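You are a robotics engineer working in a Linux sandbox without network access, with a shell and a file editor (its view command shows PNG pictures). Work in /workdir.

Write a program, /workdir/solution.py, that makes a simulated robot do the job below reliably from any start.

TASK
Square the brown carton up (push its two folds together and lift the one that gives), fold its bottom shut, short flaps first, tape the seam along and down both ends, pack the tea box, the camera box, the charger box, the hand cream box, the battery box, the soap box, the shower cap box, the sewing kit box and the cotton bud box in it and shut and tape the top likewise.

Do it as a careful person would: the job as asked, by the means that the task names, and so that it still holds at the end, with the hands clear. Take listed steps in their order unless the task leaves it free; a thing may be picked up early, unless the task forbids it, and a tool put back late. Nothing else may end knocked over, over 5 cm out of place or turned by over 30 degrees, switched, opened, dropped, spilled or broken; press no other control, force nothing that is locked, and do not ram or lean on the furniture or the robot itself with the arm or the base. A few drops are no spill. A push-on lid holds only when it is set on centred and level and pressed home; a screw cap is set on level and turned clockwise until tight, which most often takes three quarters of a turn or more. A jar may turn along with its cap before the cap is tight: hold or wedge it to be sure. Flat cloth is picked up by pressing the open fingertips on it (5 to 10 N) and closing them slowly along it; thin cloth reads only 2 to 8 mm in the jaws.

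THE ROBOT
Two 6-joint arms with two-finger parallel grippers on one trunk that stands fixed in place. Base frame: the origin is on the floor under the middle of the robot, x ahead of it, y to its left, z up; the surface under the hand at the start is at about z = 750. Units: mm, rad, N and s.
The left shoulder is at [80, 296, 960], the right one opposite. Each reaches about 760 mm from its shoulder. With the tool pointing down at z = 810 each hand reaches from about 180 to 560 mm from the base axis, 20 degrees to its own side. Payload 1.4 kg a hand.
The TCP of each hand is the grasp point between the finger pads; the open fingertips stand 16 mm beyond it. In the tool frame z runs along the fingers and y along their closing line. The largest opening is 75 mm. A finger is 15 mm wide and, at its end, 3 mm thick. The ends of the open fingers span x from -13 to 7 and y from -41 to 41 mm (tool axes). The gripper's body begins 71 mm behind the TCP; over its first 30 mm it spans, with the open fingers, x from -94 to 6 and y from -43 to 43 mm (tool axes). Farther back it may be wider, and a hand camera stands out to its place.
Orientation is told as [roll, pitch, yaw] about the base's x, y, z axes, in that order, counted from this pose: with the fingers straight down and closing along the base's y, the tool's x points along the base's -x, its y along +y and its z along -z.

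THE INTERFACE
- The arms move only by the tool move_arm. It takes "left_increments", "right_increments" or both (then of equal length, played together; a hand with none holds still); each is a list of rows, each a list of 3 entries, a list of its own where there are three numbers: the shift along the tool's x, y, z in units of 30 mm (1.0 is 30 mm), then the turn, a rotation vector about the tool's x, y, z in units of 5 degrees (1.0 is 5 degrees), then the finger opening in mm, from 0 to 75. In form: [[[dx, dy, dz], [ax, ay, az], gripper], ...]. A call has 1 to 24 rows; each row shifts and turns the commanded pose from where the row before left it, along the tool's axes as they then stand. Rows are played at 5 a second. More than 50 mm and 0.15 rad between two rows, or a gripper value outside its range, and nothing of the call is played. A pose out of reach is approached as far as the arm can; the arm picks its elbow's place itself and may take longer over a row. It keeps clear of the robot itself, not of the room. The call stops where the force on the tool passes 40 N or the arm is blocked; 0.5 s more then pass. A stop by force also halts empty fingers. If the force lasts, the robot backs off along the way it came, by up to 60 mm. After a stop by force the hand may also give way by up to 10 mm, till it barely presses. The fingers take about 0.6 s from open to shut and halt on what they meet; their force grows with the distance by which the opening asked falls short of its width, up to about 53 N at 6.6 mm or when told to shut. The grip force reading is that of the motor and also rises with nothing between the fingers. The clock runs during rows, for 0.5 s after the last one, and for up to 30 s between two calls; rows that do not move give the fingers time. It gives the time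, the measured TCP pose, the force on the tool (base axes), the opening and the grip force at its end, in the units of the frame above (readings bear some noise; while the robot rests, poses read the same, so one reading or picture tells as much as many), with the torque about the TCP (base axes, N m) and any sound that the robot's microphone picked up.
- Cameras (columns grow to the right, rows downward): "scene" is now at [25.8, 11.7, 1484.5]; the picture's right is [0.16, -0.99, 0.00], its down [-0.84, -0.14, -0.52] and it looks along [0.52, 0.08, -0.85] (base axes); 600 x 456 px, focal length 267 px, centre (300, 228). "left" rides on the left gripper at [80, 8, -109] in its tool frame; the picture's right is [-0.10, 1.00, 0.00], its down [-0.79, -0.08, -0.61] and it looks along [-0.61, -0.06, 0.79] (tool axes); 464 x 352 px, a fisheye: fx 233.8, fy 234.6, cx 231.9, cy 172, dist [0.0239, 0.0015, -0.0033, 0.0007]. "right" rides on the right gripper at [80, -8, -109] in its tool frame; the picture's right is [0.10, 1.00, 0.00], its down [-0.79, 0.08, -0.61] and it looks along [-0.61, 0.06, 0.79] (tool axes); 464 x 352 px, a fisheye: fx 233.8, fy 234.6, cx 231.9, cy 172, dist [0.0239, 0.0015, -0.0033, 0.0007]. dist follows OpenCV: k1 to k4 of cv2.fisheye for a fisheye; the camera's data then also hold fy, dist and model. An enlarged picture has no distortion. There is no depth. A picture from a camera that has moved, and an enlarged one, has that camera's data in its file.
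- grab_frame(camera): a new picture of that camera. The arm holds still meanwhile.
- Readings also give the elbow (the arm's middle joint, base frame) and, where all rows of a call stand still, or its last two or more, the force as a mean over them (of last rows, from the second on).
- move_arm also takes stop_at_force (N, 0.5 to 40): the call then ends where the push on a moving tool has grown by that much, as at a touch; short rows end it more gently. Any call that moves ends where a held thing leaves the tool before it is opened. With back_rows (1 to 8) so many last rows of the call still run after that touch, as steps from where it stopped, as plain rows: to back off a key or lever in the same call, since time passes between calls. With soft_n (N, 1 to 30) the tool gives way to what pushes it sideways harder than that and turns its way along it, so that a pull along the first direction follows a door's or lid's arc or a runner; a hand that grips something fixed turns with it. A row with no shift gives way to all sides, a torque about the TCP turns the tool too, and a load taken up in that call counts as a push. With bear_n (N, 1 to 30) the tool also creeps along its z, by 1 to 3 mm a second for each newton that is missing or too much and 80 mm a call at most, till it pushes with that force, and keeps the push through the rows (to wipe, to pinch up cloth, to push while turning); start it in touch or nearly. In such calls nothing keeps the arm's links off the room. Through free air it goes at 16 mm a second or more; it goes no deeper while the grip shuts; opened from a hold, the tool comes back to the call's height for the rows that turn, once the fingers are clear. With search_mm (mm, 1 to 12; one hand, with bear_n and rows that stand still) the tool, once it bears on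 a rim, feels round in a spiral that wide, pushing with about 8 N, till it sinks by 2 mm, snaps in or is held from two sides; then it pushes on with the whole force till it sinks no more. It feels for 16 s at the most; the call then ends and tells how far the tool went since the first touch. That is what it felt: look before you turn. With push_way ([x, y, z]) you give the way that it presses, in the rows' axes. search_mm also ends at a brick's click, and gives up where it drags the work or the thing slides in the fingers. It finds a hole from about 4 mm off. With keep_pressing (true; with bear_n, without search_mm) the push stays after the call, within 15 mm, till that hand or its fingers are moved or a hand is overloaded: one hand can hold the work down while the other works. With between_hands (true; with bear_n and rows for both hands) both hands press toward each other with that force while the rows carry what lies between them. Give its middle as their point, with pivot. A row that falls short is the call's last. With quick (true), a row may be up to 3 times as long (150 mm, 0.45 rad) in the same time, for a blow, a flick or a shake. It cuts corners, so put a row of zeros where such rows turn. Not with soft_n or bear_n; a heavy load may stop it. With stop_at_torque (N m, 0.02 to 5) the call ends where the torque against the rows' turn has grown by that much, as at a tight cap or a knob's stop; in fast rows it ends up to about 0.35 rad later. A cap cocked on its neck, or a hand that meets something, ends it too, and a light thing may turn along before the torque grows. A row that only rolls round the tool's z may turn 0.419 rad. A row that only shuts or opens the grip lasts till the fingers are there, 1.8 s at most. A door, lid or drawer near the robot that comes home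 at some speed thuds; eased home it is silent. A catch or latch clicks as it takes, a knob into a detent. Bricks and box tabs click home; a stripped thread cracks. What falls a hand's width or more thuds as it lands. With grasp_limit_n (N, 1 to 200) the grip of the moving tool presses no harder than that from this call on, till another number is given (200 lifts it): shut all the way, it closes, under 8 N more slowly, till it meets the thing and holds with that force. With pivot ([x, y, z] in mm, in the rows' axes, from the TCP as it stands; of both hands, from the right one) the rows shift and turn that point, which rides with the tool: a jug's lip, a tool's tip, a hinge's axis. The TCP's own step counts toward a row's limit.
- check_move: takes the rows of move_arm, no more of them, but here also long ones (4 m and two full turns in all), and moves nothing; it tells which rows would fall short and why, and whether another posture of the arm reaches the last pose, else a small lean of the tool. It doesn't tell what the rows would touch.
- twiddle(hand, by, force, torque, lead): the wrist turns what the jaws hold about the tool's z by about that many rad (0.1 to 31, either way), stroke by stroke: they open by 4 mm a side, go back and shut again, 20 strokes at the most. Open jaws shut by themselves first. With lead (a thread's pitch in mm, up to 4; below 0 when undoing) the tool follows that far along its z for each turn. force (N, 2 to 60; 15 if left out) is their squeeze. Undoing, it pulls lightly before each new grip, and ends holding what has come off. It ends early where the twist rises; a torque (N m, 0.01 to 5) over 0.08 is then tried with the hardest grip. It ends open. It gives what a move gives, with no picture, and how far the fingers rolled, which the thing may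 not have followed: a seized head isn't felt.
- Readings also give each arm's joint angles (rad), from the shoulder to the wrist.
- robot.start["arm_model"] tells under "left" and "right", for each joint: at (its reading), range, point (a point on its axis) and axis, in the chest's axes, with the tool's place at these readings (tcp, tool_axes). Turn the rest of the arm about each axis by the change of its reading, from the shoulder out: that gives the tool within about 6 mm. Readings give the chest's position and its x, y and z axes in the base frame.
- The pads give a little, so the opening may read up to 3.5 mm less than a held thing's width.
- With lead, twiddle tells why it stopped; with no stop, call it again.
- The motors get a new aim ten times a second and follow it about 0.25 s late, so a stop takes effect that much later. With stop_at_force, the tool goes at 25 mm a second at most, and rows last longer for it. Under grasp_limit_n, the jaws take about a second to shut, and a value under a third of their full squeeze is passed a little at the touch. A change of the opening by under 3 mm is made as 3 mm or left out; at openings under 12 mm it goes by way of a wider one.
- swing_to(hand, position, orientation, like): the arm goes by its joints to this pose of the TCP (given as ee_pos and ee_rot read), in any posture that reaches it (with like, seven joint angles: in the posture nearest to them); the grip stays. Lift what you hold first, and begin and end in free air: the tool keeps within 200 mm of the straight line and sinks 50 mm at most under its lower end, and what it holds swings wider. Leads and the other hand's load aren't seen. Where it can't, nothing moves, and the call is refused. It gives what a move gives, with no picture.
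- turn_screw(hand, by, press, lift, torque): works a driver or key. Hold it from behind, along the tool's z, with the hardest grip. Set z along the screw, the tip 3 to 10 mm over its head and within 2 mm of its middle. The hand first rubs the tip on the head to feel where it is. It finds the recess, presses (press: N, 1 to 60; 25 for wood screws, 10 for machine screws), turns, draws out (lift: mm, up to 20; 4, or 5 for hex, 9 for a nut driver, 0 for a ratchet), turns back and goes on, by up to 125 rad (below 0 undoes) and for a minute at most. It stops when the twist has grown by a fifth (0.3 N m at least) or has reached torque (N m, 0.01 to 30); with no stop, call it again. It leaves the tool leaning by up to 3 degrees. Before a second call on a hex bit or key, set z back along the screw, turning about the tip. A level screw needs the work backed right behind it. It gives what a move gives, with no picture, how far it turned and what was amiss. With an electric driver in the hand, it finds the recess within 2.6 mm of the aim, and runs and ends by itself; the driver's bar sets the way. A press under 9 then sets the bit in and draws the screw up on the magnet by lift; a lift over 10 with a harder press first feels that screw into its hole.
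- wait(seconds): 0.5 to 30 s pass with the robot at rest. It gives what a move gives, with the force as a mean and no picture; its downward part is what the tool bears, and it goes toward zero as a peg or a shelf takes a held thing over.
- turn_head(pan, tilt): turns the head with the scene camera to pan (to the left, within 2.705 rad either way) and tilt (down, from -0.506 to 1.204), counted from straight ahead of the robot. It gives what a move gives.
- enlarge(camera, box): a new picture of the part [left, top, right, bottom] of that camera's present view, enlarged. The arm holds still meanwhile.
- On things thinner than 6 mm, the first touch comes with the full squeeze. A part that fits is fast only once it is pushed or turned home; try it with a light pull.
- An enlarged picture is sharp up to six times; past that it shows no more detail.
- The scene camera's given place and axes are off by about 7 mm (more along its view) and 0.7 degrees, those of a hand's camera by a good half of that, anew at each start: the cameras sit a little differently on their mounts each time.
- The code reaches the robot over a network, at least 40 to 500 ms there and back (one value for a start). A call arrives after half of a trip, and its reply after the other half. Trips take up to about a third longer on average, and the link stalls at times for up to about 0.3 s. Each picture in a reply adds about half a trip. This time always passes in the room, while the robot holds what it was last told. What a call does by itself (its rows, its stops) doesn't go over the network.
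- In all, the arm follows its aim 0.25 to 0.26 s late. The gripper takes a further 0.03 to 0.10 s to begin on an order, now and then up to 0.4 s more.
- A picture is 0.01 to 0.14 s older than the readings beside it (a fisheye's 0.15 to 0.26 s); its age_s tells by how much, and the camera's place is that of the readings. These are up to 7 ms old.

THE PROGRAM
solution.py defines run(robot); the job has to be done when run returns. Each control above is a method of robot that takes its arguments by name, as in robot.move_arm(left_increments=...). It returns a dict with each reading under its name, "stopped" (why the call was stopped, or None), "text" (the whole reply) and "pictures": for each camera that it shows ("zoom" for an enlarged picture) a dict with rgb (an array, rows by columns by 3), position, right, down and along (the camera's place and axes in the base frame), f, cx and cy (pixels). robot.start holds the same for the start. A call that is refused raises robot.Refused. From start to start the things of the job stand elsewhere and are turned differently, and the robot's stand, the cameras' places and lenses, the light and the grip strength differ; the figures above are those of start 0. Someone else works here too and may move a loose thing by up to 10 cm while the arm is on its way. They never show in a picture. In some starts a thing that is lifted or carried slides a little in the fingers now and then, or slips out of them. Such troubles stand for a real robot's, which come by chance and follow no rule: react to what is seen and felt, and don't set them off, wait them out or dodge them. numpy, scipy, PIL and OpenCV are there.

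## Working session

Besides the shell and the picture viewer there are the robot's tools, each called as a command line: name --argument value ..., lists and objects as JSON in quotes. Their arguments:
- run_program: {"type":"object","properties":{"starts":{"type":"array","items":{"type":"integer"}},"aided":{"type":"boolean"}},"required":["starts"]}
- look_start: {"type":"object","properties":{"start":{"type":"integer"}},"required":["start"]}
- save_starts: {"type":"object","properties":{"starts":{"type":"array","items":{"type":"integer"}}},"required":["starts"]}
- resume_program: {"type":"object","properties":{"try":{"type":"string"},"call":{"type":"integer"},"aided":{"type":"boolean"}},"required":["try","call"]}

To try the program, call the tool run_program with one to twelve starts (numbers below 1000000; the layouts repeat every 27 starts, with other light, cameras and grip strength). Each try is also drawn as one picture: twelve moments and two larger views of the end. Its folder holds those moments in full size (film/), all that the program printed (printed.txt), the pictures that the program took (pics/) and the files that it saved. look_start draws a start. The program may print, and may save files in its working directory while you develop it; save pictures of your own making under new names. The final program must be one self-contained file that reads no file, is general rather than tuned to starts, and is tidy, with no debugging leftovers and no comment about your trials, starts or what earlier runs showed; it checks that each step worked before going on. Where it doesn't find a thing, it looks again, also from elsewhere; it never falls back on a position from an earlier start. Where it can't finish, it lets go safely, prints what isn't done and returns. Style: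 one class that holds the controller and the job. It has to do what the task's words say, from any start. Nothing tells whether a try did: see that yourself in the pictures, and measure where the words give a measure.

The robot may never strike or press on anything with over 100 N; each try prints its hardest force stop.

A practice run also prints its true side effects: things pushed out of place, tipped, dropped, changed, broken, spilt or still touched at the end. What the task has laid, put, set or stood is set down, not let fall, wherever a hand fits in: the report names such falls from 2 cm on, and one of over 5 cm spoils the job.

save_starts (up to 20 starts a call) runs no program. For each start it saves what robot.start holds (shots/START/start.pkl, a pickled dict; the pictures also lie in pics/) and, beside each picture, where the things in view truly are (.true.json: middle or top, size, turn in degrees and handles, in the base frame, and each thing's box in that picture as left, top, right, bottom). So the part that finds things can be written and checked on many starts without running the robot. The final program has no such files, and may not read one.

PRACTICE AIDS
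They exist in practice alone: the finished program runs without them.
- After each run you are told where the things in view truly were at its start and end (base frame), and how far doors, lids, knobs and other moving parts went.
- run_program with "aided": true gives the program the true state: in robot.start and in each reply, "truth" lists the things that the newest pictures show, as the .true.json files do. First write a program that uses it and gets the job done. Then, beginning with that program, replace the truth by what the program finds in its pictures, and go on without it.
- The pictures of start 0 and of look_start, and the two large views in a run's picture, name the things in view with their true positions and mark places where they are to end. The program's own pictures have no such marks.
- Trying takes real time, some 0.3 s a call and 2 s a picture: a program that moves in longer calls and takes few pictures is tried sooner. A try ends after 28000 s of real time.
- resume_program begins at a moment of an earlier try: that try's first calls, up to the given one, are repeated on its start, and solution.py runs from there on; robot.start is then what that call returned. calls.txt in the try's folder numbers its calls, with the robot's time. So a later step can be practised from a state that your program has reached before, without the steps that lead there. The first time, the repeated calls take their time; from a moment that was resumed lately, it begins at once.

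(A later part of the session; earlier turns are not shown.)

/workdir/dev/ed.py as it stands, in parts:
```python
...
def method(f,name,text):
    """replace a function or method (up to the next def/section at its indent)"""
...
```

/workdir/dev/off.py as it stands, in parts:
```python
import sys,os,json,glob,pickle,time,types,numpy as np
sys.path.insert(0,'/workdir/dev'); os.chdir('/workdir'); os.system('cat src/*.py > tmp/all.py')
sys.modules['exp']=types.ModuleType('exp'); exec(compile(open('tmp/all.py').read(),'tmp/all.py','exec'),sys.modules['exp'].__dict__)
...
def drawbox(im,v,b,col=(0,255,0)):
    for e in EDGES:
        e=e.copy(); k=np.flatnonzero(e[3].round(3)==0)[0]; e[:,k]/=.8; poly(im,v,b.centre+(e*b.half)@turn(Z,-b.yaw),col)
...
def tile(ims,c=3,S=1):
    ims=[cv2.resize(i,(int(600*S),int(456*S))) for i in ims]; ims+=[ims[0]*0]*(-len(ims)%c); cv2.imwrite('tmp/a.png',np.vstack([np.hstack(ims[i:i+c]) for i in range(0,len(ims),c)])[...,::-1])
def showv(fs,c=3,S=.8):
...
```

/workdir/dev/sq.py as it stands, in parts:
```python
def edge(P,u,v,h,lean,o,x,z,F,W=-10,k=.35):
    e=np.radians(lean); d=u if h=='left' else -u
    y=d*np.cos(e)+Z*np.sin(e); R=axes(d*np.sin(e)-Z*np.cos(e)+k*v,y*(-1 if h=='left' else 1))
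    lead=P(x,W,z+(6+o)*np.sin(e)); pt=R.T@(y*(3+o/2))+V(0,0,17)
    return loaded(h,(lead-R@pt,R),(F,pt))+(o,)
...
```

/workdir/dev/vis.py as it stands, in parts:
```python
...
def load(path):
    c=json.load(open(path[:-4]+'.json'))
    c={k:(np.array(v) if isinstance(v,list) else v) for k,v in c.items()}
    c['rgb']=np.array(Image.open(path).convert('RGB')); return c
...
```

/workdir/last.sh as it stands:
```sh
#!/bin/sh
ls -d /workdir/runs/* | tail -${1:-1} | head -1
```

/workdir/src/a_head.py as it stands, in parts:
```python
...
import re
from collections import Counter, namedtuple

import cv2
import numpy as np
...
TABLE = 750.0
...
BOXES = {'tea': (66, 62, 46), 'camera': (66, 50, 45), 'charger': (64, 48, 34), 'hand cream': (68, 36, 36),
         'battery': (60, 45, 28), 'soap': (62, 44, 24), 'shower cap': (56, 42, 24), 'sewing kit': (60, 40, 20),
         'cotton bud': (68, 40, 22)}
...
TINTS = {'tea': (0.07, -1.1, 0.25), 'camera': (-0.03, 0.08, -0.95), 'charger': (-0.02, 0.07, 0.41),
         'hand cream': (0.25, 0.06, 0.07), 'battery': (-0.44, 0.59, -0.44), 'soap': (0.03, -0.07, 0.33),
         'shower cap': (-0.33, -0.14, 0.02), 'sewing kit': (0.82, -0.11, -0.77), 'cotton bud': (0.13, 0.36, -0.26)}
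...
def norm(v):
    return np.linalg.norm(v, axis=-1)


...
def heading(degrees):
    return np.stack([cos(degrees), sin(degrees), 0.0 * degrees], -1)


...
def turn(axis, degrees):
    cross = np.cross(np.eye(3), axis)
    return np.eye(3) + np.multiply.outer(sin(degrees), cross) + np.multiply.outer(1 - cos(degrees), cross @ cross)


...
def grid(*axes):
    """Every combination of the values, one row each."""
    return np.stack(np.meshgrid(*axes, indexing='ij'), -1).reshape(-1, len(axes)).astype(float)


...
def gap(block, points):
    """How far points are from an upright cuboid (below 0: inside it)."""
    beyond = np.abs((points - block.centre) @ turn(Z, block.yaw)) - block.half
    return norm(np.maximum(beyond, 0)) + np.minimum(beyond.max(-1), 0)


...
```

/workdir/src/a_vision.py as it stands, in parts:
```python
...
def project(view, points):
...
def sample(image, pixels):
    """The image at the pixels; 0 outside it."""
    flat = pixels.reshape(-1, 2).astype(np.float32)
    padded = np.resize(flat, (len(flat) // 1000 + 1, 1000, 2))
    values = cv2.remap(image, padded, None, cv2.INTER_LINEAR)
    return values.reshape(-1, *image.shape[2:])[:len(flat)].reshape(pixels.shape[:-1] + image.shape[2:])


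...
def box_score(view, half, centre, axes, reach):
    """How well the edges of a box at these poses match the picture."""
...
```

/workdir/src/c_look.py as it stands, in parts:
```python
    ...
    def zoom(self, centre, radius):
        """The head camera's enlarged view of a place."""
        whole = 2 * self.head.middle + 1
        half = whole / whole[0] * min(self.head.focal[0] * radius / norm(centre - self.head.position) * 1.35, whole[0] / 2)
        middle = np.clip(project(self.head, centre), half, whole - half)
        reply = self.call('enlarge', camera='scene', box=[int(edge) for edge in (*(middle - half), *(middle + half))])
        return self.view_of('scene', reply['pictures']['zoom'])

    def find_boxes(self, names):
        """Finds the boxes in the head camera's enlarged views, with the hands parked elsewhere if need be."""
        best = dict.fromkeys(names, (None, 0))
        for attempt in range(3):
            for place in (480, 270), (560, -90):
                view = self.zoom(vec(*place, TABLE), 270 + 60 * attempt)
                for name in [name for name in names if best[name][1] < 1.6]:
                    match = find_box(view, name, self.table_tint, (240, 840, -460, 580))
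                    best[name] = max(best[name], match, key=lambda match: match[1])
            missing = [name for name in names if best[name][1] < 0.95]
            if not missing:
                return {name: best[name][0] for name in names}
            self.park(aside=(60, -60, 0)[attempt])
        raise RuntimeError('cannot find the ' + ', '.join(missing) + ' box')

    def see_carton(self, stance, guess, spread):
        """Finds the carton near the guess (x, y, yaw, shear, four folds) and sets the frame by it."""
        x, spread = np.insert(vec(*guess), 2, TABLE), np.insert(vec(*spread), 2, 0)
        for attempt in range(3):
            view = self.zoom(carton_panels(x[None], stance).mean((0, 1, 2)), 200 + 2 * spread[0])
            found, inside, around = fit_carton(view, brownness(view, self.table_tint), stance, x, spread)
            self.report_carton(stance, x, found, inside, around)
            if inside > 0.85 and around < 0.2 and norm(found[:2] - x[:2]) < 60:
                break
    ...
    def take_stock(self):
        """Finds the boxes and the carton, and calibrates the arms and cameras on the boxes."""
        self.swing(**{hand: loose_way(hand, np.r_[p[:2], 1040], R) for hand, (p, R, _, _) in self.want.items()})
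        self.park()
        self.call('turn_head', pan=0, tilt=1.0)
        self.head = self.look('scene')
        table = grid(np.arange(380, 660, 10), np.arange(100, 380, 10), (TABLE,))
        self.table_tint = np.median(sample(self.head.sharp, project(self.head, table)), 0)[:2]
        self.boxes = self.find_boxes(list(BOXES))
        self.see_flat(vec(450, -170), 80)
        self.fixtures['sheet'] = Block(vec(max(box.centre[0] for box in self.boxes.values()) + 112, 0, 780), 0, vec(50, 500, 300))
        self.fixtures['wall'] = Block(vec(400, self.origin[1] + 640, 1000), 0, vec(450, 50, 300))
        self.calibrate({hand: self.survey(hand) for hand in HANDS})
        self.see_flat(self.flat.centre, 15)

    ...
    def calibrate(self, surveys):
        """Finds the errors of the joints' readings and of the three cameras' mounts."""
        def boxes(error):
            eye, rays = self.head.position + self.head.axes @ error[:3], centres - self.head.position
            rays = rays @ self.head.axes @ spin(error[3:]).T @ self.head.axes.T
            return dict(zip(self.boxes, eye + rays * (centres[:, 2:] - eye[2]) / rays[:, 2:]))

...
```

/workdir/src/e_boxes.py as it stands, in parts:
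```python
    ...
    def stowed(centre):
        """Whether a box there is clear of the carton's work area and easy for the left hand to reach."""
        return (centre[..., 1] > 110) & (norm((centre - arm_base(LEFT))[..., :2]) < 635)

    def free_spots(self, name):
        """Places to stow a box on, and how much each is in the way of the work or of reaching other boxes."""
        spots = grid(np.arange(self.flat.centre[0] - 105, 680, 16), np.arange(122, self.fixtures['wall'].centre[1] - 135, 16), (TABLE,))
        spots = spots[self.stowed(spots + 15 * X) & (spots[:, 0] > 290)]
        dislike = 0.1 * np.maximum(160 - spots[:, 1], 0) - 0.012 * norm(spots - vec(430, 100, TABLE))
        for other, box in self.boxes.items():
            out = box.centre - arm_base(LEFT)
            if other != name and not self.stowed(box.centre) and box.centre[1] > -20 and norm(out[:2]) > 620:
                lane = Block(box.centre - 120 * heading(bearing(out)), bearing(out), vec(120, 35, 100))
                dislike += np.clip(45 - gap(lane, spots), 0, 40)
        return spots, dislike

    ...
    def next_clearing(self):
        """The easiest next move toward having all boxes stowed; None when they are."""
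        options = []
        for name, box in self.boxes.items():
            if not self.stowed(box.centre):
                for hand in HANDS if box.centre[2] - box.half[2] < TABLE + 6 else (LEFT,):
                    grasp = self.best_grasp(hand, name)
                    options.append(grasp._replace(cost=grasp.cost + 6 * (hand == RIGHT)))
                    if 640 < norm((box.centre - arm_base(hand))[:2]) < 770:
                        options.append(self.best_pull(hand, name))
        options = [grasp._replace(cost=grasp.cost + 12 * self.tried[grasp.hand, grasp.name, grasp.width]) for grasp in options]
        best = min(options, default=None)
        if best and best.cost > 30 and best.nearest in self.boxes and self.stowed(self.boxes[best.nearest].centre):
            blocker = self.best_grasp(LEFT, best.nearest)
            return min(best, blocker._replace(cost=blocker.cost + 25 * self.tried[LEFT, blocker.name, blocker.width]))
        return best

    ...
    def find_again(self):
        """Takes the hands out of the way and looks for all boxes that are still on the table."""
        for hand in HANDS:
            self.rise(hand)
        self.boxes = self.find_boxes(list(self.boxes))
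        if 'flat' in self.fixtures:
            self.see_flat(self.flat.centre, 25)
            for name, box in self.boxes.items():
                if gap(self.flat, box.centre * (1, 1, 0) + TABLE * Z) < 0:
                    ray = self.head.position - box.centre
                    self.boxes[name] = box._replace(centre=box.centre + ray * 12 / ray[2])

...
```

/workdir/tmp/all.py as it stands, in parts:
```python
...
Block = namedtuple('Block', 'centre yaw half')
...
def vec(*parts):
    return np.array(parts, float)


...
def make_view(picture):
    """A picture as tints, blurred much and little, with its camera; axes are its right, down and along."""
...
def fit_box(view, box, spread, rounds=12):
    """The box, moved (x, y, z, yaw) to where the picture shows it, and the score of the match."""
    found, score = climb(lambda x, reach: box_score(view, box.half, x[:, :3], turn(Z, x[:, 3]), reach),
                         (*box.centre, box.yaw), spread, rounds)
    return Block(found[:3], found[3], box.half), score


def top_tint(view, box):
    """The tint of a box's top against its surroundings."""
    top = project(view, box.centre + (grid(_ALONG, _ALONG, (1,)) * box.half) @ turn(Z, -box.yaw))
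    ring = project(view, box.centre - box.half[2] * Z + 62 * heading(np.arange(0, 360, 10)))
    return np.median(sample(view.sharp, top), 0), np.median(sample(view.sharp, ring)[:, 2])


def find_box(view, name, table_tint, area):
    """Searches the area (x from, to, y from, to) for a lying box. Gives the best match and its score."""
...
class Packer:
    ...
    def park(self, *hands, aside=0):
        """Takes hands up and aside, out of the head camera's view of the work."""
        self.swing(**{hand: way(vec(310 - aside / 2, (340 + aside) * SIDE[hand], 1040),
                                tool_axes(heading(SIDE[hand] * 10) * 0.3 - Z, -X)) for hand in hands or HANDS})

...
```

```bash
cd /workdir && cat > lg.sh <<'E'
#!/bin/sh
# lg.sh [grep -v pattern] [max lines]: logs of the last run
cd /workdir; n=$(basename $(./last.sh) | cut -d_ -f1)
for d in runs/${n}_*; do echo "== $d"; grep -v "^  File\|^    [~_a-z]*[(~^]\|^Traceback\|${1:-zzzz}" $d/log.txt | cut -c1-170 | tail -${2:-60}; done
E
chmod +x lg.sh; ./lg.sh " carton \[" 45
```

```text
== runs/098_start13
sightings [18, 19] [True, True]
cal [-0.1  0.4  0.4  1.2  0.2  2.9] [ 0.1 -0.4  0.3  1.3  0.7 -1.6] [ 0.4  0.2  3.6 -0.1  0.4 -0.2] [-1.9  1.6  4.4 -0.1 -0.1 -0. ] [-6.2  0.5  5.6 -0.3 -0.9  0.2]
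world [-4.3 -6.1  0.1]
--ck 26 stock t 40.1
31 charg l grasp c=0 pitch=75 at=[499.  80. 767.] d=[-2.  3. -1.],-1 sc=1.5 true=[-6. -2. -1.],0 tilt=0
42 sewin l grasp c=2 pitch=58 at=[607.  86. 760.] d=[-1.  4. -4.],0 sc=2.3 true=[-6. -2. -4.],0 tilt=0
    err put [ 4. -0.  9.] op 39.1
57 showe l pull c=12 pitch=52 at=[740. 198. 762.] d=[-3.  7. -4.],-1 sc=1.5 true=[-7.  0. -4.],-1 tilt=0
72 soap l pull c=12 pitch=56 at=[699.  79. 762.] d=[-3.  5.  0.],-0 sc=1.3 true=[-7. -1.  0.],-1 tilt=0
90 batte r pull c=12 pitch=48 at=[ 708. -217.  764.] d=[ 1.  4. -3.],0 sc=2.1 true=[-4. -4. -3.],-0 tilt=0
103 batte r grasp c=9 pitch=52 at=[ 674. -222.  764.] d=[2. 4. 0.],0 sc=2.3 true=[-2. -3.  0.],-0 tilt=0
    err pick [ 1. -2. -3.] op 44.9
    err put [ 6.  4. 10.] op 44.9
120 soap l grasp c=13 pitch=46 at=[668.  91. 762.] d=[-1.  8.  0.],0 sc=1.1 true=[-4.  2.  0.],-0 tilt=0
    err pick [-1. -0. -4.] op 61.9
135 batte l grasp c=16 pitch=66 at=[391. -98. 776.] d=[ 3. -2. -1.],0 sc=2.5 true=[-6. -8.  0.],1 tilt=2
    err pick [-3.  2.  2.] op 66.0
    err pick [-3.  2.  2.] op 46.7
    err put [5. 1. 5.] op 46.7
154 cotto r grasp c=17 pitch=46 at=[ 688. -342.  761.] d=[ 1.  8. -2.],-0 sc=1.8 true=[-3. -1. -2.],-0 tilt=0
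    err put [2. 2. 4.] op 40.2
172 cotto l grasp c=16 pitch=66 at=[391. -98. 773.] d=[1. 2. 0.],-10 sc=2.1 true=[-4. -3.  1.],1 tilt=2
    err pick [-4.  3. -9.] op 63.7
    err pick [-3.  2. -9.] op 41.4
    err put [5. 0. 1.] op 40.7
190 hand  r pull c=18 pitch=40 at=[712. -45. 768.] d=[0. 1. 2.],1 sc=1.3 true=[-4. -6.  2.],1 tilt=0
208 hand  l pull c=18 pitch=48 at=[664. -64. 768.] d=[-1.  5.  4.],2 sc=1.3 true=[-5. -2.  4.],1 tilt=0
224 hand  l grasp c=20 pitch=42 at=[621. -39. 768.] d=[-1.  3.  2.],0 sc=1.4 true=[-5. -3.  2.],0 tilt=0
    err pick [-1.  0.  6.] op 58.0
240 showe l pull c=24 pitch=56 at=[708. 203. 762.] d=[-2.  4. -1.],2 sc=1.6 true=[-6. -2. -1.],-0 tilt=0
--ck 254 cleared t 363.0
== runs/098_start5
sightings [18, 18] [True, True]
cal [-0.1  0.2 -0.  -0.1  1.2  1.3] [ 0.2 -0.8 -0.5 -0.6  0.5  3.4] [ 0.1 -2.2  2.3 -0.   0.1  0. ] [ 1.6  3.8 -0.6 -0.1  0.   0.1] [-1.3 -3.4 11.5  0.2 -0.2 -0.2]
world [ 4.2 -0.7  0.1]
--ck 27 stock t 49.3
32 sewin l grasp c=0 pitch=75 at=[415.  79. 760.] d=[-1.  0. -1.],1 sc=2.4 true=[ 2. -1. -1.],0 tilt=0
    err pick [-6.  2.  0.] op 63.0
    err pick [-6.  2. -2.] op 38.9
    err put [4. 1. 7.] op 38.9
49 charg l grasp c=3 pitch=75 at=[513.  61. 767.] d=[-2.  3.  1.],0 sc=1.5 true=[2. 2. 1.],1 tilt=0
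    err pick [-4.  2.  2.] op 69.8
    err pick [-4.  2.  1.] op 47.5
    err put [ 5. -0.  3.] op 47.5
67 cotto r pull c=12 pitch=56 at=[ 742. -274.  761.] d=[4. 3. 0.],1 sc=1.9 true=[9. 1. 0.],1 tilt=0
81 batte r pull c=17 pitch=56 at=[ 724. -132.  764.] d=[5. 2. 0.],1 sc=2.1 true=[10.  1.  0.],0 tilt=0
94 batte r grasp c=13 pitch=46 at=[ 688. -140.  764.] d=[7. 3. 2.],1 sc=2.1 true=[12.  1.  2.],1 tilt=0
    err pick [ 1.  0. -4.] op 44.6
108 camer r pull c=14 pitch=44 at=[712.   6. 772.] d=[6. 3. 1.],1 sc=1.8 true=[11.  2.  1.],0 tilt=0
126 camer l pull c=13 pitch=48 at=[706.   2. 772.] d=[-1.  2.  3.],1 sc=1.9 true=[4. 1. 3.],0 tilt=0
142 camer l grasp c=4 pitch=42 at=[654.  27. 773.] d=[-0.  2.  2.],-0 sc=1.9 true=[4. 1. 3.],-0 tilt=0
    err put [1. 1. 4.] op 49.3
158 batte l grasp c=14 pitch=85 at=[ 361. -108.  776.] d=[-0. -2.  1.],1 sc=2.5 true=[ 1. -3.  3.],-0 tilt=2
    err pick [-1. -1.  4.] op 66.2
173 hand  l pull c=22 pitch=44 at=[765. 132. 768.] d=[-3.  3.  3.],-1 sc=1.7 true=[1. 2. 3.],-1 tilt=0
190 cotto r pull c=24 pitch=56 at=[ 708. -275.  761.] d=[4. 3. 0.],1 sc=1.9 true=[9. 2. 0.],1 tilt=0
204 cotto r grasp c=18 pitch=46 at=[ 677. -276.  761.] d=[5. 7. 3.],0 sc=1.9 true=[10.  5.  3.],1 tilt=0
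    err put [2. 3. 9.] op 39.2
220 cotto l grasp c=18 pitch=46 at=[412. -83. 773.] d=[-9. -2.  0.],-10 sc=2.1 true=[ 2. -1.  2.],-0 tilt=2
    err pick [ 4. -4.  8.] op 62.3
236 cotto l grasp c=26 pitch=58 at=[405. -85. 773.] d=[-2. -0.  0.],1 sc=2.1 true=[ 1. -1.  2.],0 tilt=2
    err pick [ 2. -4.  6.] op 63.0
    err put [ 2. -1.  3.] op 38.9
252 hand  l pull c=33 pitch=48 at=[759. 132. 768.] d=[-2.  4.  3.],0 sc=1.6 true=[2. 3. 3.],-0 tilt=0
268 hand  l grasp c=16 pitch=52 at=[694. 148. 768.] d=[-1.  4.  1.],-0 sc=1.5 true=[4. 3. 1.],-0 tilt=0
    err pick [ 2. -1.  4.] op 57.6
    err pick [-1. -0. -3.] op 34.9
    err put [10. -1. 22.] op 34.9
--ck 284 cleared t 498.9
== runs/098_start6
sightings [21, 15] [True, True]
cal [-0.  -0.1  0.7  1.9  0.9 -0.2] [-0.2  0.3  0.8  1.5  0.4  1.2] [ 2.1 -1.8 -3.9  0.1  0.2  0.1] [-6.4 -1.7 14.1  0.   0.2  0.1] [-0.5  0.9  4.2 -0.   0.  -0.2]
world [-9.   2.9  0.1]
--ck 27 stock t 41.3
32 showe l grasp c=5 pitch=52 at=[650. 108. 762.] d=[5. 3. 1.],3 sc=1.7 true=[-4.  6.  1.],1 tilt=0
    err pick [ 3. -0. 13.] op 75.0
50 cotto r pull c=13 pitch=48 at=[708. -37. 761.] d=[ 2. -4.  2.],1 sc=1.6 true=[-8. -2.  2.],-0 tilt=0
65 showe l grasp c=17 pitch=52 at=[650. 108. 762.] d=[4. 1. 1.],2 sc=1.7 true=[-5.  4.  1.],0 tilt=0
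    err pick [-1.  1. -4.] op 54.9
    err put [2. 3. 9.] op 54.9
77 batte l pull c=16 pitch=48 at=[744.  69. 764.] d=[ 1.  4. -4.],-0 sc=2.4 true=[-9.  6. -4.],0 tilt=0
93 batte r pull c=17 pitch=44 at=[683.  90. 764.] d=[2. 0. 1.],0 sc=2.2 true=[-8.  2.  1.],-1 tilt=0
111 batte l grasp c=9 pitch=46 at=[629.  57. 764.] d=[ 3.  0. -1.],0 sc=2.3 true=[-7.  3. -1.],-0 tilt=0
    err pick [-2. -1. -6.] op 44.9
    err put [4. 2. 7.] op 44.9
126 cotto l pull c=27 pitch=44 at=[668. -53. 761.] d=[3. 1. 3.],1 sc=1.8 true=[-5.  3.  3.],-0 tilt=0
143 cotto r grasp c=30 pitch=46 at=[668. -55. 761.] d=[ 2. -3. -0.],1 sc=1.8 true=[-7. -1. -0.],0 tilt=0
    err pick [-3.  0. -4.] op 74.8
    err pick [-3. -1. -9.] op 66.6
    err put [3. 1. 8.] op 66.6
162 cotto l grasp c=12 pitch=75 at=[528.  72. 773.] d=[3. 7. 1.],0 sc=2.2 true=[-9.  5.  4.],-0 tilt=2
    err pick [-1.  4. -3.] op 38.7
    err put [-1.  1.  5.] op 38.9
--ck 174 cleared t 252.1
```

```bash
cd /workdir && cat > tmp/q.py <<'E'
exec(open('dev/off.py').read().split('if __name__')[0])
d=pickle.load(open('runs/098_start5/ck_284.pkl','rb'))
for n,b in d['boxes'].items(): print(n,b.centre,round(b.yaw),d['T'][n+' box']['centre'])
showv(['runs/098_start5/v_0268_*','runs/098_start6/v_0032_*','runs/098_start5/v_0220_*'])
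E
python3 tmp/q.py; ls runs/098_start5/pics | tail -12 | tr '\n' ' '
```

```text
tea [453.3 294.  773. ] 16 [450.0, 295.0, 773.0]
camera [368.9 374.1 772.5] 17 [365.0, 375.0, 772.0]
charger [585.  295.3 767. ] 0 [581.0, 296.0, 767.0]
hand cream [670. 202. 768.] 155 [679.0, 208.0, 792.0]
battery [369.6 200.3 764. ] -18 [366.0, 202.0, 764.0]
soap [366.7 430.6 762. ] 192 [672.0, 232.0, 762.0]
shower cap [552.6 203.9 762. ] -8 [549.0, 205.0, 762.0]
sewing kit [586.6 371.2 760. ] 189 [583.0, 372.0, 760.0]
cotton bud [465.1 149.2 761. ] 160 [461.0, 151.0, 761.0]
292_left.json 292_left.png 304_zoom.json 304_zoom.png 305_zoom.json 305_zoom.png 306_zoom.json 306_zoom.png 309_left.json 309_left.png 326_scene.json 326_scene.png 
```

View /workdir/tmp/a.png

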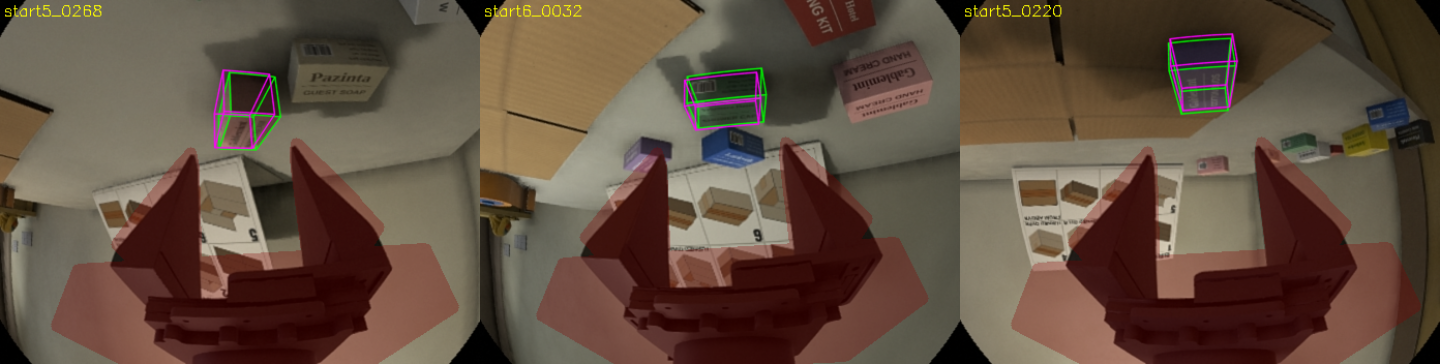

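```bash
cd /workdir && cat > tmp/q.py <<'E'
exec(open('dev/off.py').read().split('if __name__')[0]); from vis import load
d=pickle.load(open('runs/098_start5/ck_284.pkl','rb')); ims=[]
for k in (304,305):
    p=load(f'runs/098_start5/pics/{k}_zoom.png'); v=make_view(p); im=p['rgb'].copy()
    b,sc=find_box(v,'soap',d['table_tint'],(240,840,-460,580)); print(b,sc); drawbox(im,v,b); ims.append(im)
    b,sc=fit_box(v,Block(vec(669,226,762),69,b.half),(5,5,0,5)); print(b,sc,top_tint(v,b),d['table_tint']); drawbox(im,v,b,(255,0,255))
tile(ims,2,1.2)
E
python3 tmp/q.py
```

```text
Block(centre=array([359.6, 430.6, 762. ]), yaw=np.float64(12.330574802119491), half=array([31., 22., 12.])) 1.4097426769615753
Block(centre=array([668.6, 225.9, 762. ]), yaw=np.float64(68.6661316388896), half=array([31., 22., 12.])) 1.2246037353987231 (array([ 0.1, -0.2,  4.9], dtype=float32), np.float32(4.53038)) [ 0.1 -0.2]
Block(centre=array([668.5, 226.1, 762. ]), yaw=np.float64(68.82414579614536), half=array([31., 22., 12.])) 1.2760130884842775
Block(centre=array([668.5, 226.1, 762. ]), yaw=np.float64(68.78161364269738), half=array([31., 22., 12.])) 1.2779981877693056 (array([ 0.1, -0.2,  4.9], dtype=float32), np.float32(4.5269165)) [ 0.1 -0.2]
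```

View /workdir/tmp/a.png

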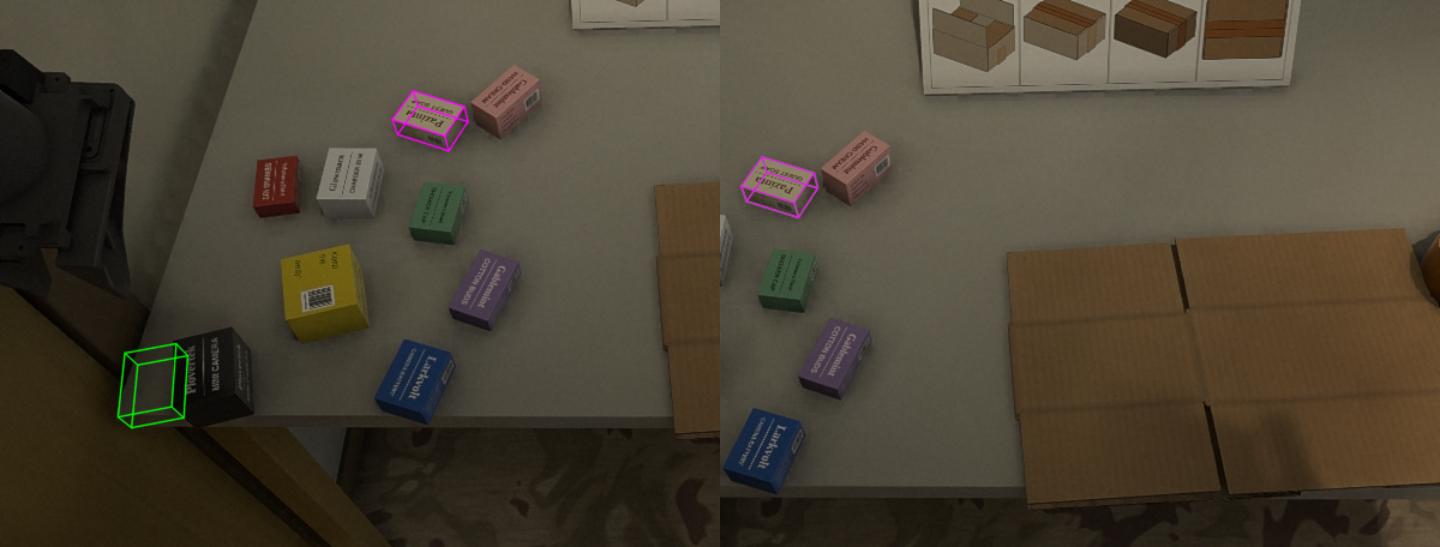

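```bash
cd /workdir && python3 - <<'E'
import sys; sys.path.insert(0,'/workdir/dev'); from ed import *
method('src/a_vision.py','top_tint','''
def tint_miss(view, name, tints, table):
    """How far tints, against the table's there, are from a box's, in units of what is usual."""
    tint = vec(*TINTS[name])
    usual = np.r_[[0.04 + 0.25 * norm(tint[:2])] * 2, 0.1 + 0.3 * norm(tint[:2]) + 0.15 * abs(tint[2])]
    return norm((tints - table - tint) / usual)


def likeness(view, name, box, table_tint):
    """How much a box's top has its tint, from 0 to 1."""
    top = project(view, box.centre + (grid(_ALONG, _ALONG, (1,)) * box.half) @ turn(Z, -box.yaw))
    ring = project(view, box.centre - box.half[2] * Z + 62 * heading(np.arange(0, 360, 10)))
    table = np.r_[table_tint, np.percentile(sample(view.sharp, ring)[:, 2], 70) - 0.03]
    return np.exp(-tint_miss(view, name, np.median(sample(view.sharp, top), 0), table) ** 2 / 12)


def find_table(view, table_tint):
    """The table's top by its front edge."""
    like = np.float32(norm(view.sharp[..., :2] - table_tint) < 0.08)
    like *= view.sharp[..., 2] > np.median(view.sharp[..., 2][like > 0]) - 0.9
    distance, yaw = grid(np.arange(60, 420, 4), np.arange(-52, 53, 2)).T
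    ahead, aside = grid((-30, -18, -6, 6, 18, 30), np.arange(-450, 451, 30)).T
    pixels = project(view, (np.c_[ahead, aside, 0 * ahead] + distance[:, None, None] * X) @ turn(Z, -yaw) + TABLE * Z)
    best = ((sample(like, pixels) - 0.5) * sample(view.clear, pixels) * np.sign(ahead)).sum(1).argmax()
    return Block((distance[best] + 260) * heading(yaw[best]) + TABLE * Z, yaw[best], vec(252, 900, 100))
''')
method('src/a_vision.py','find_box','''
def find_box(view, name, half, table, table_tint):
    """Searches the table for a box that lies with these half sizes. Gives the best match and its score."""
    xs, ys = np.arange(200, 850, 4), np.arange(-520, 600, 4)
    points = grid(xs, ys, (TABLE + 2 * half[2],)).reshape(len(xs), len(ys), 3)
    pixels = project(view, points)
    tints = sample(view.sharp, pixels)
    around = np.dstack([np.broadcast_to(table_tint, (len(xs), len(ys), 2)), cv2.medianBlur(np.uint8(tints[..., 2] * 40), 35) / 40])
    like = np.exp(-tint_miss(view, name, tints, around) ** 2 / 2) * sample(view.clear, pixels)
    blobs = (cv2.blur(like, (9, 9)) - cv2.blur(like, (29, 29))) * (gap(table, points) < -15)
    best = None, 0
    for _ in range(4):
        peak = np.unravel_index(blobs.argmax(), blobs.shape)
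        if blobs[peak] < 0.1:
            break
        blobs[norm(points - points[peak]) < 45] = 0
        tries = grid(*[np.arange(-18, 19, 6)] * 2, (-half[2],), np.arange(0, 180, 12)) + np.r_[points[peak], 0]
        scores = box_score(view, half, tries[:, :3], turn(Z, tries[:, 3]), 3)
        for quarter in (tries[:, 3] < 90, tries[:, 3] >= 90):
            start = tries[quarter][scores[quarter].argmax()]
            box, score = fit_box(view, Block(start[:3], start[3], half), (3, 3, 0, 7))
            best = max(best, (box, score * likeness(view, name, box, table_tint)), key=lambda match: match[1])
    return best
''')
method('src/c_look.py','find_boxes','''
    def find_boxes(self, names):
        """Finds boxes in the head camera's enlarged views: where they were, lying anywhere, or tipped over."""
        def weigh(name, box, score):
            best[name] = max(best[name], (box, score), key=lambda match: match[1])

        best = dict.fromkeys(names, (None, 0))
        for attempt in range(3):
            views = [self.zoom(vec(*place, TABLE), 270 + 50 * attempt) for place in ((480, 270), (560, -110))]
            for view, name in product(views, names):
                if name in self.boxes:
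                    box, score = fit_box(view, self.boxes[name], (5, 5, 0, 5))
                    weigh(name, box, 1.25 * score * likeness(view, name, box, self.table_tint))
            for view, name, side in product(views, names, range(3 if attempt else 1)):
                if best[name][1] < 1.4:
                    box, score = find_box(view, name, np.roll(BOXES[name], side) / 2, self.table, self.table_tint)
                    weigh(name, box, score * (0.85 if side else 1))
            missing = [name for name in names if best[name][1] < 0.9]
            if not missing:
                return {name: best[name][0] for name in names}
            self.park(aside=(60, -60, 0)[attempt])
        raise RuntimeError('cannot find the ' + ', '.join(missing) + ' box')
''')
sub('src/a_head.py',"namedtuple\n","namedtuple\nfrom itertools import product\n")
sub('src/c_look.py',"        self.boxes = self.find_boxes(list(BOXES))\n","        self.table = find_table(self.head, self.table_tint)\n        self.boxes = self.find_boxes(list(BOXES))\n")
s=open('/workdir/src/c_look.py').read(); a=s.index("        self.fixtures['sheet']"); b=s.index("        self.calibrate({")
open('/workdir/src/c_look.py','w').write(s[:a]+"""        ahead, left = heading(self.table.yaw), heading(self.table.yaw + 90)
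        middle = self.table.centre + (self.origin @ left) * left
        self.fixtures['leaflet'] = Block(middle + 275 * ahead, self.table.yaw, vec(50, 220, 300))
        self.fixtures['wall'] = Block(middle + 630 * left, self.table.yaw, vec(600, 50, 600))
"""+s[b:])
sub('src/e_boxes.py',"""grid(np.arange(self.flat.centre[0] - 105, 680, 16), np.arange(122, self.fixtures['wall'].centre[1] - 135, 16), (TABLE,))
        spots = spots[self.stowed(spots + 15 * X) & (spots[:, 0] > 290)]""","""grid(np.arange(290, 680, 16), np.arange(122, 620, 16), (TABLE,))
        spots = spots[self.stowed(spots + 15 * X) & (gap(self.table, spots) < -48) & (gap(self.fixtures['wall'], spots) > 75)]""")
sub('src/e_boxes.py',"""        for name, box in self.boxes.items():
                if gap(self.flat, box.centre * (1, 1, 0) + TABLE * Z) < 0:
                    ray = self.head.position - box.centre
                    self.boxes[name] = box._replace(centre=box.centre + ray * 12 / ray[2])""","""        for name, box in self.boxes.items():
                ray, raised = self.head.position - box.centre, 12 * (gap(self.flat, box.centre * (1, 1, 0) + TABLE * Z) < 0)
                self.boxes[name] = box._replace(centre=box.centre + ray / ray[2] * (TABLE + raised + box.half[2] - box.centre[2]))""")
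E
cat > tmp/q.py <<'E'
exec(open('dev/off.py').read().split('if __name__')[0]); from vis import load
def tint(v): return np.median(sample(v.sharp,project(v,grid(np.arange(380,660,10),np.arange(100,380,10),(750,)))),0)[:2]
for s in range(14):
    v=make_view(load(f'shots/{s}/pics/000_scene.png')); t=find_table(v,tint(v)); print(s,round(norm(t.centre[:2])-252),t.yaw,end='; ')
print()
for f in sorted(glob.glob('runs/093_start*/D.pkl')):
    D,T=pickle.load(open(f,'rb')); V=[make_view(d['pic']) for d in D[:3]]; tt=tint(V[0]); tb=find_table(V[0],tt); o=[]
    for n in BOXES:
        r=[find_box(v,n,vec(*BOXES[n])/2,tb,tt) for v in V[1:]]; b,sc=max(r,key=lambda r:r[1]); t=T[n+' box']
        bad=[x[1] for x in r if x[0] and norm(x[0].centre-t['centre'])>20]
        o.append(f"{n[:3]} {sc:.1f}{'!!!' if norm(b.centre-t['centre'])>20 else ''}"+(f'({max(bad):.1f})' if bad else ''))
    print(f[9:15],round(norm(tb.centre[:2])-252),tb.yaw,*o)
d=pickle.load(open('runs/098_start5/ck_284.pkl','rb')); v=make_view(load(f'runs/098_start5/pics/304_zoom.png')); print(find_box(v,'soap',vec(31,22,12),Block(vec(590,0,750),0,vec(252,900,100)),d['table_tint']))
E
python3 tmp/q.py
```

```text
0 236 -2.0; 1 284 0.0; 2 348 0.0; 3 288 -2.0; 4 144 -46.0; 5 336 0.0; 6 324 0.0; 7 92 22.0; 8 284 -2.0; 9 244 0.0; 10 340 0.0; 11 240 0.0; 12 248 0.0; 13 328 -2.0; 
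start0 236 -2.0 tea 2.2 cam 1.9 cha 1.2 han 1.4(0.8) bat 2.2 soa 1.1 sho 1.6 sew 2.3 cot 1.7
start2 344 0.0 tea 2.5 cam 1.7 cha 1.4(0.9) han 1.5 bat 2.1 soa 1.3 sho 1.8 sew 2.2 cot 1.7
start3 284 0.0 tea 2.2 cam 1.6 cha 1.3(0.9) han 1.5 bat 2.2 soa 1.3 sho 1.7 sew 2.3 cot 1.7
start5 336 0.0 tea 2.5(0.3) cam 2.0 cha 1.7 han 1.6 bat 2.3 soa 1.3 sho 1.7 sew 2.3 cot 1.8
start6 328 0.0 tea 2.2 cam 2.2 cha 1.2(0.8) han 1.5 bat 2.3 soa 1.4(1.0) sho 1.8 sew 2.7 cot 1.9
start7 100 4.0 tea 2.4(0.6) cam 2.0 cha 1.3 han 1.4 bat 2.3 soa 1.3 sho 1.9(0.5) sew 2.5 cot 1.8
(Block(centre=array([359.6, 430.6, 762. ]), yaw=np.float64(12.207239610705562), half=array([31., 22., 12.])), np.float64(1.3331548824011663))
```

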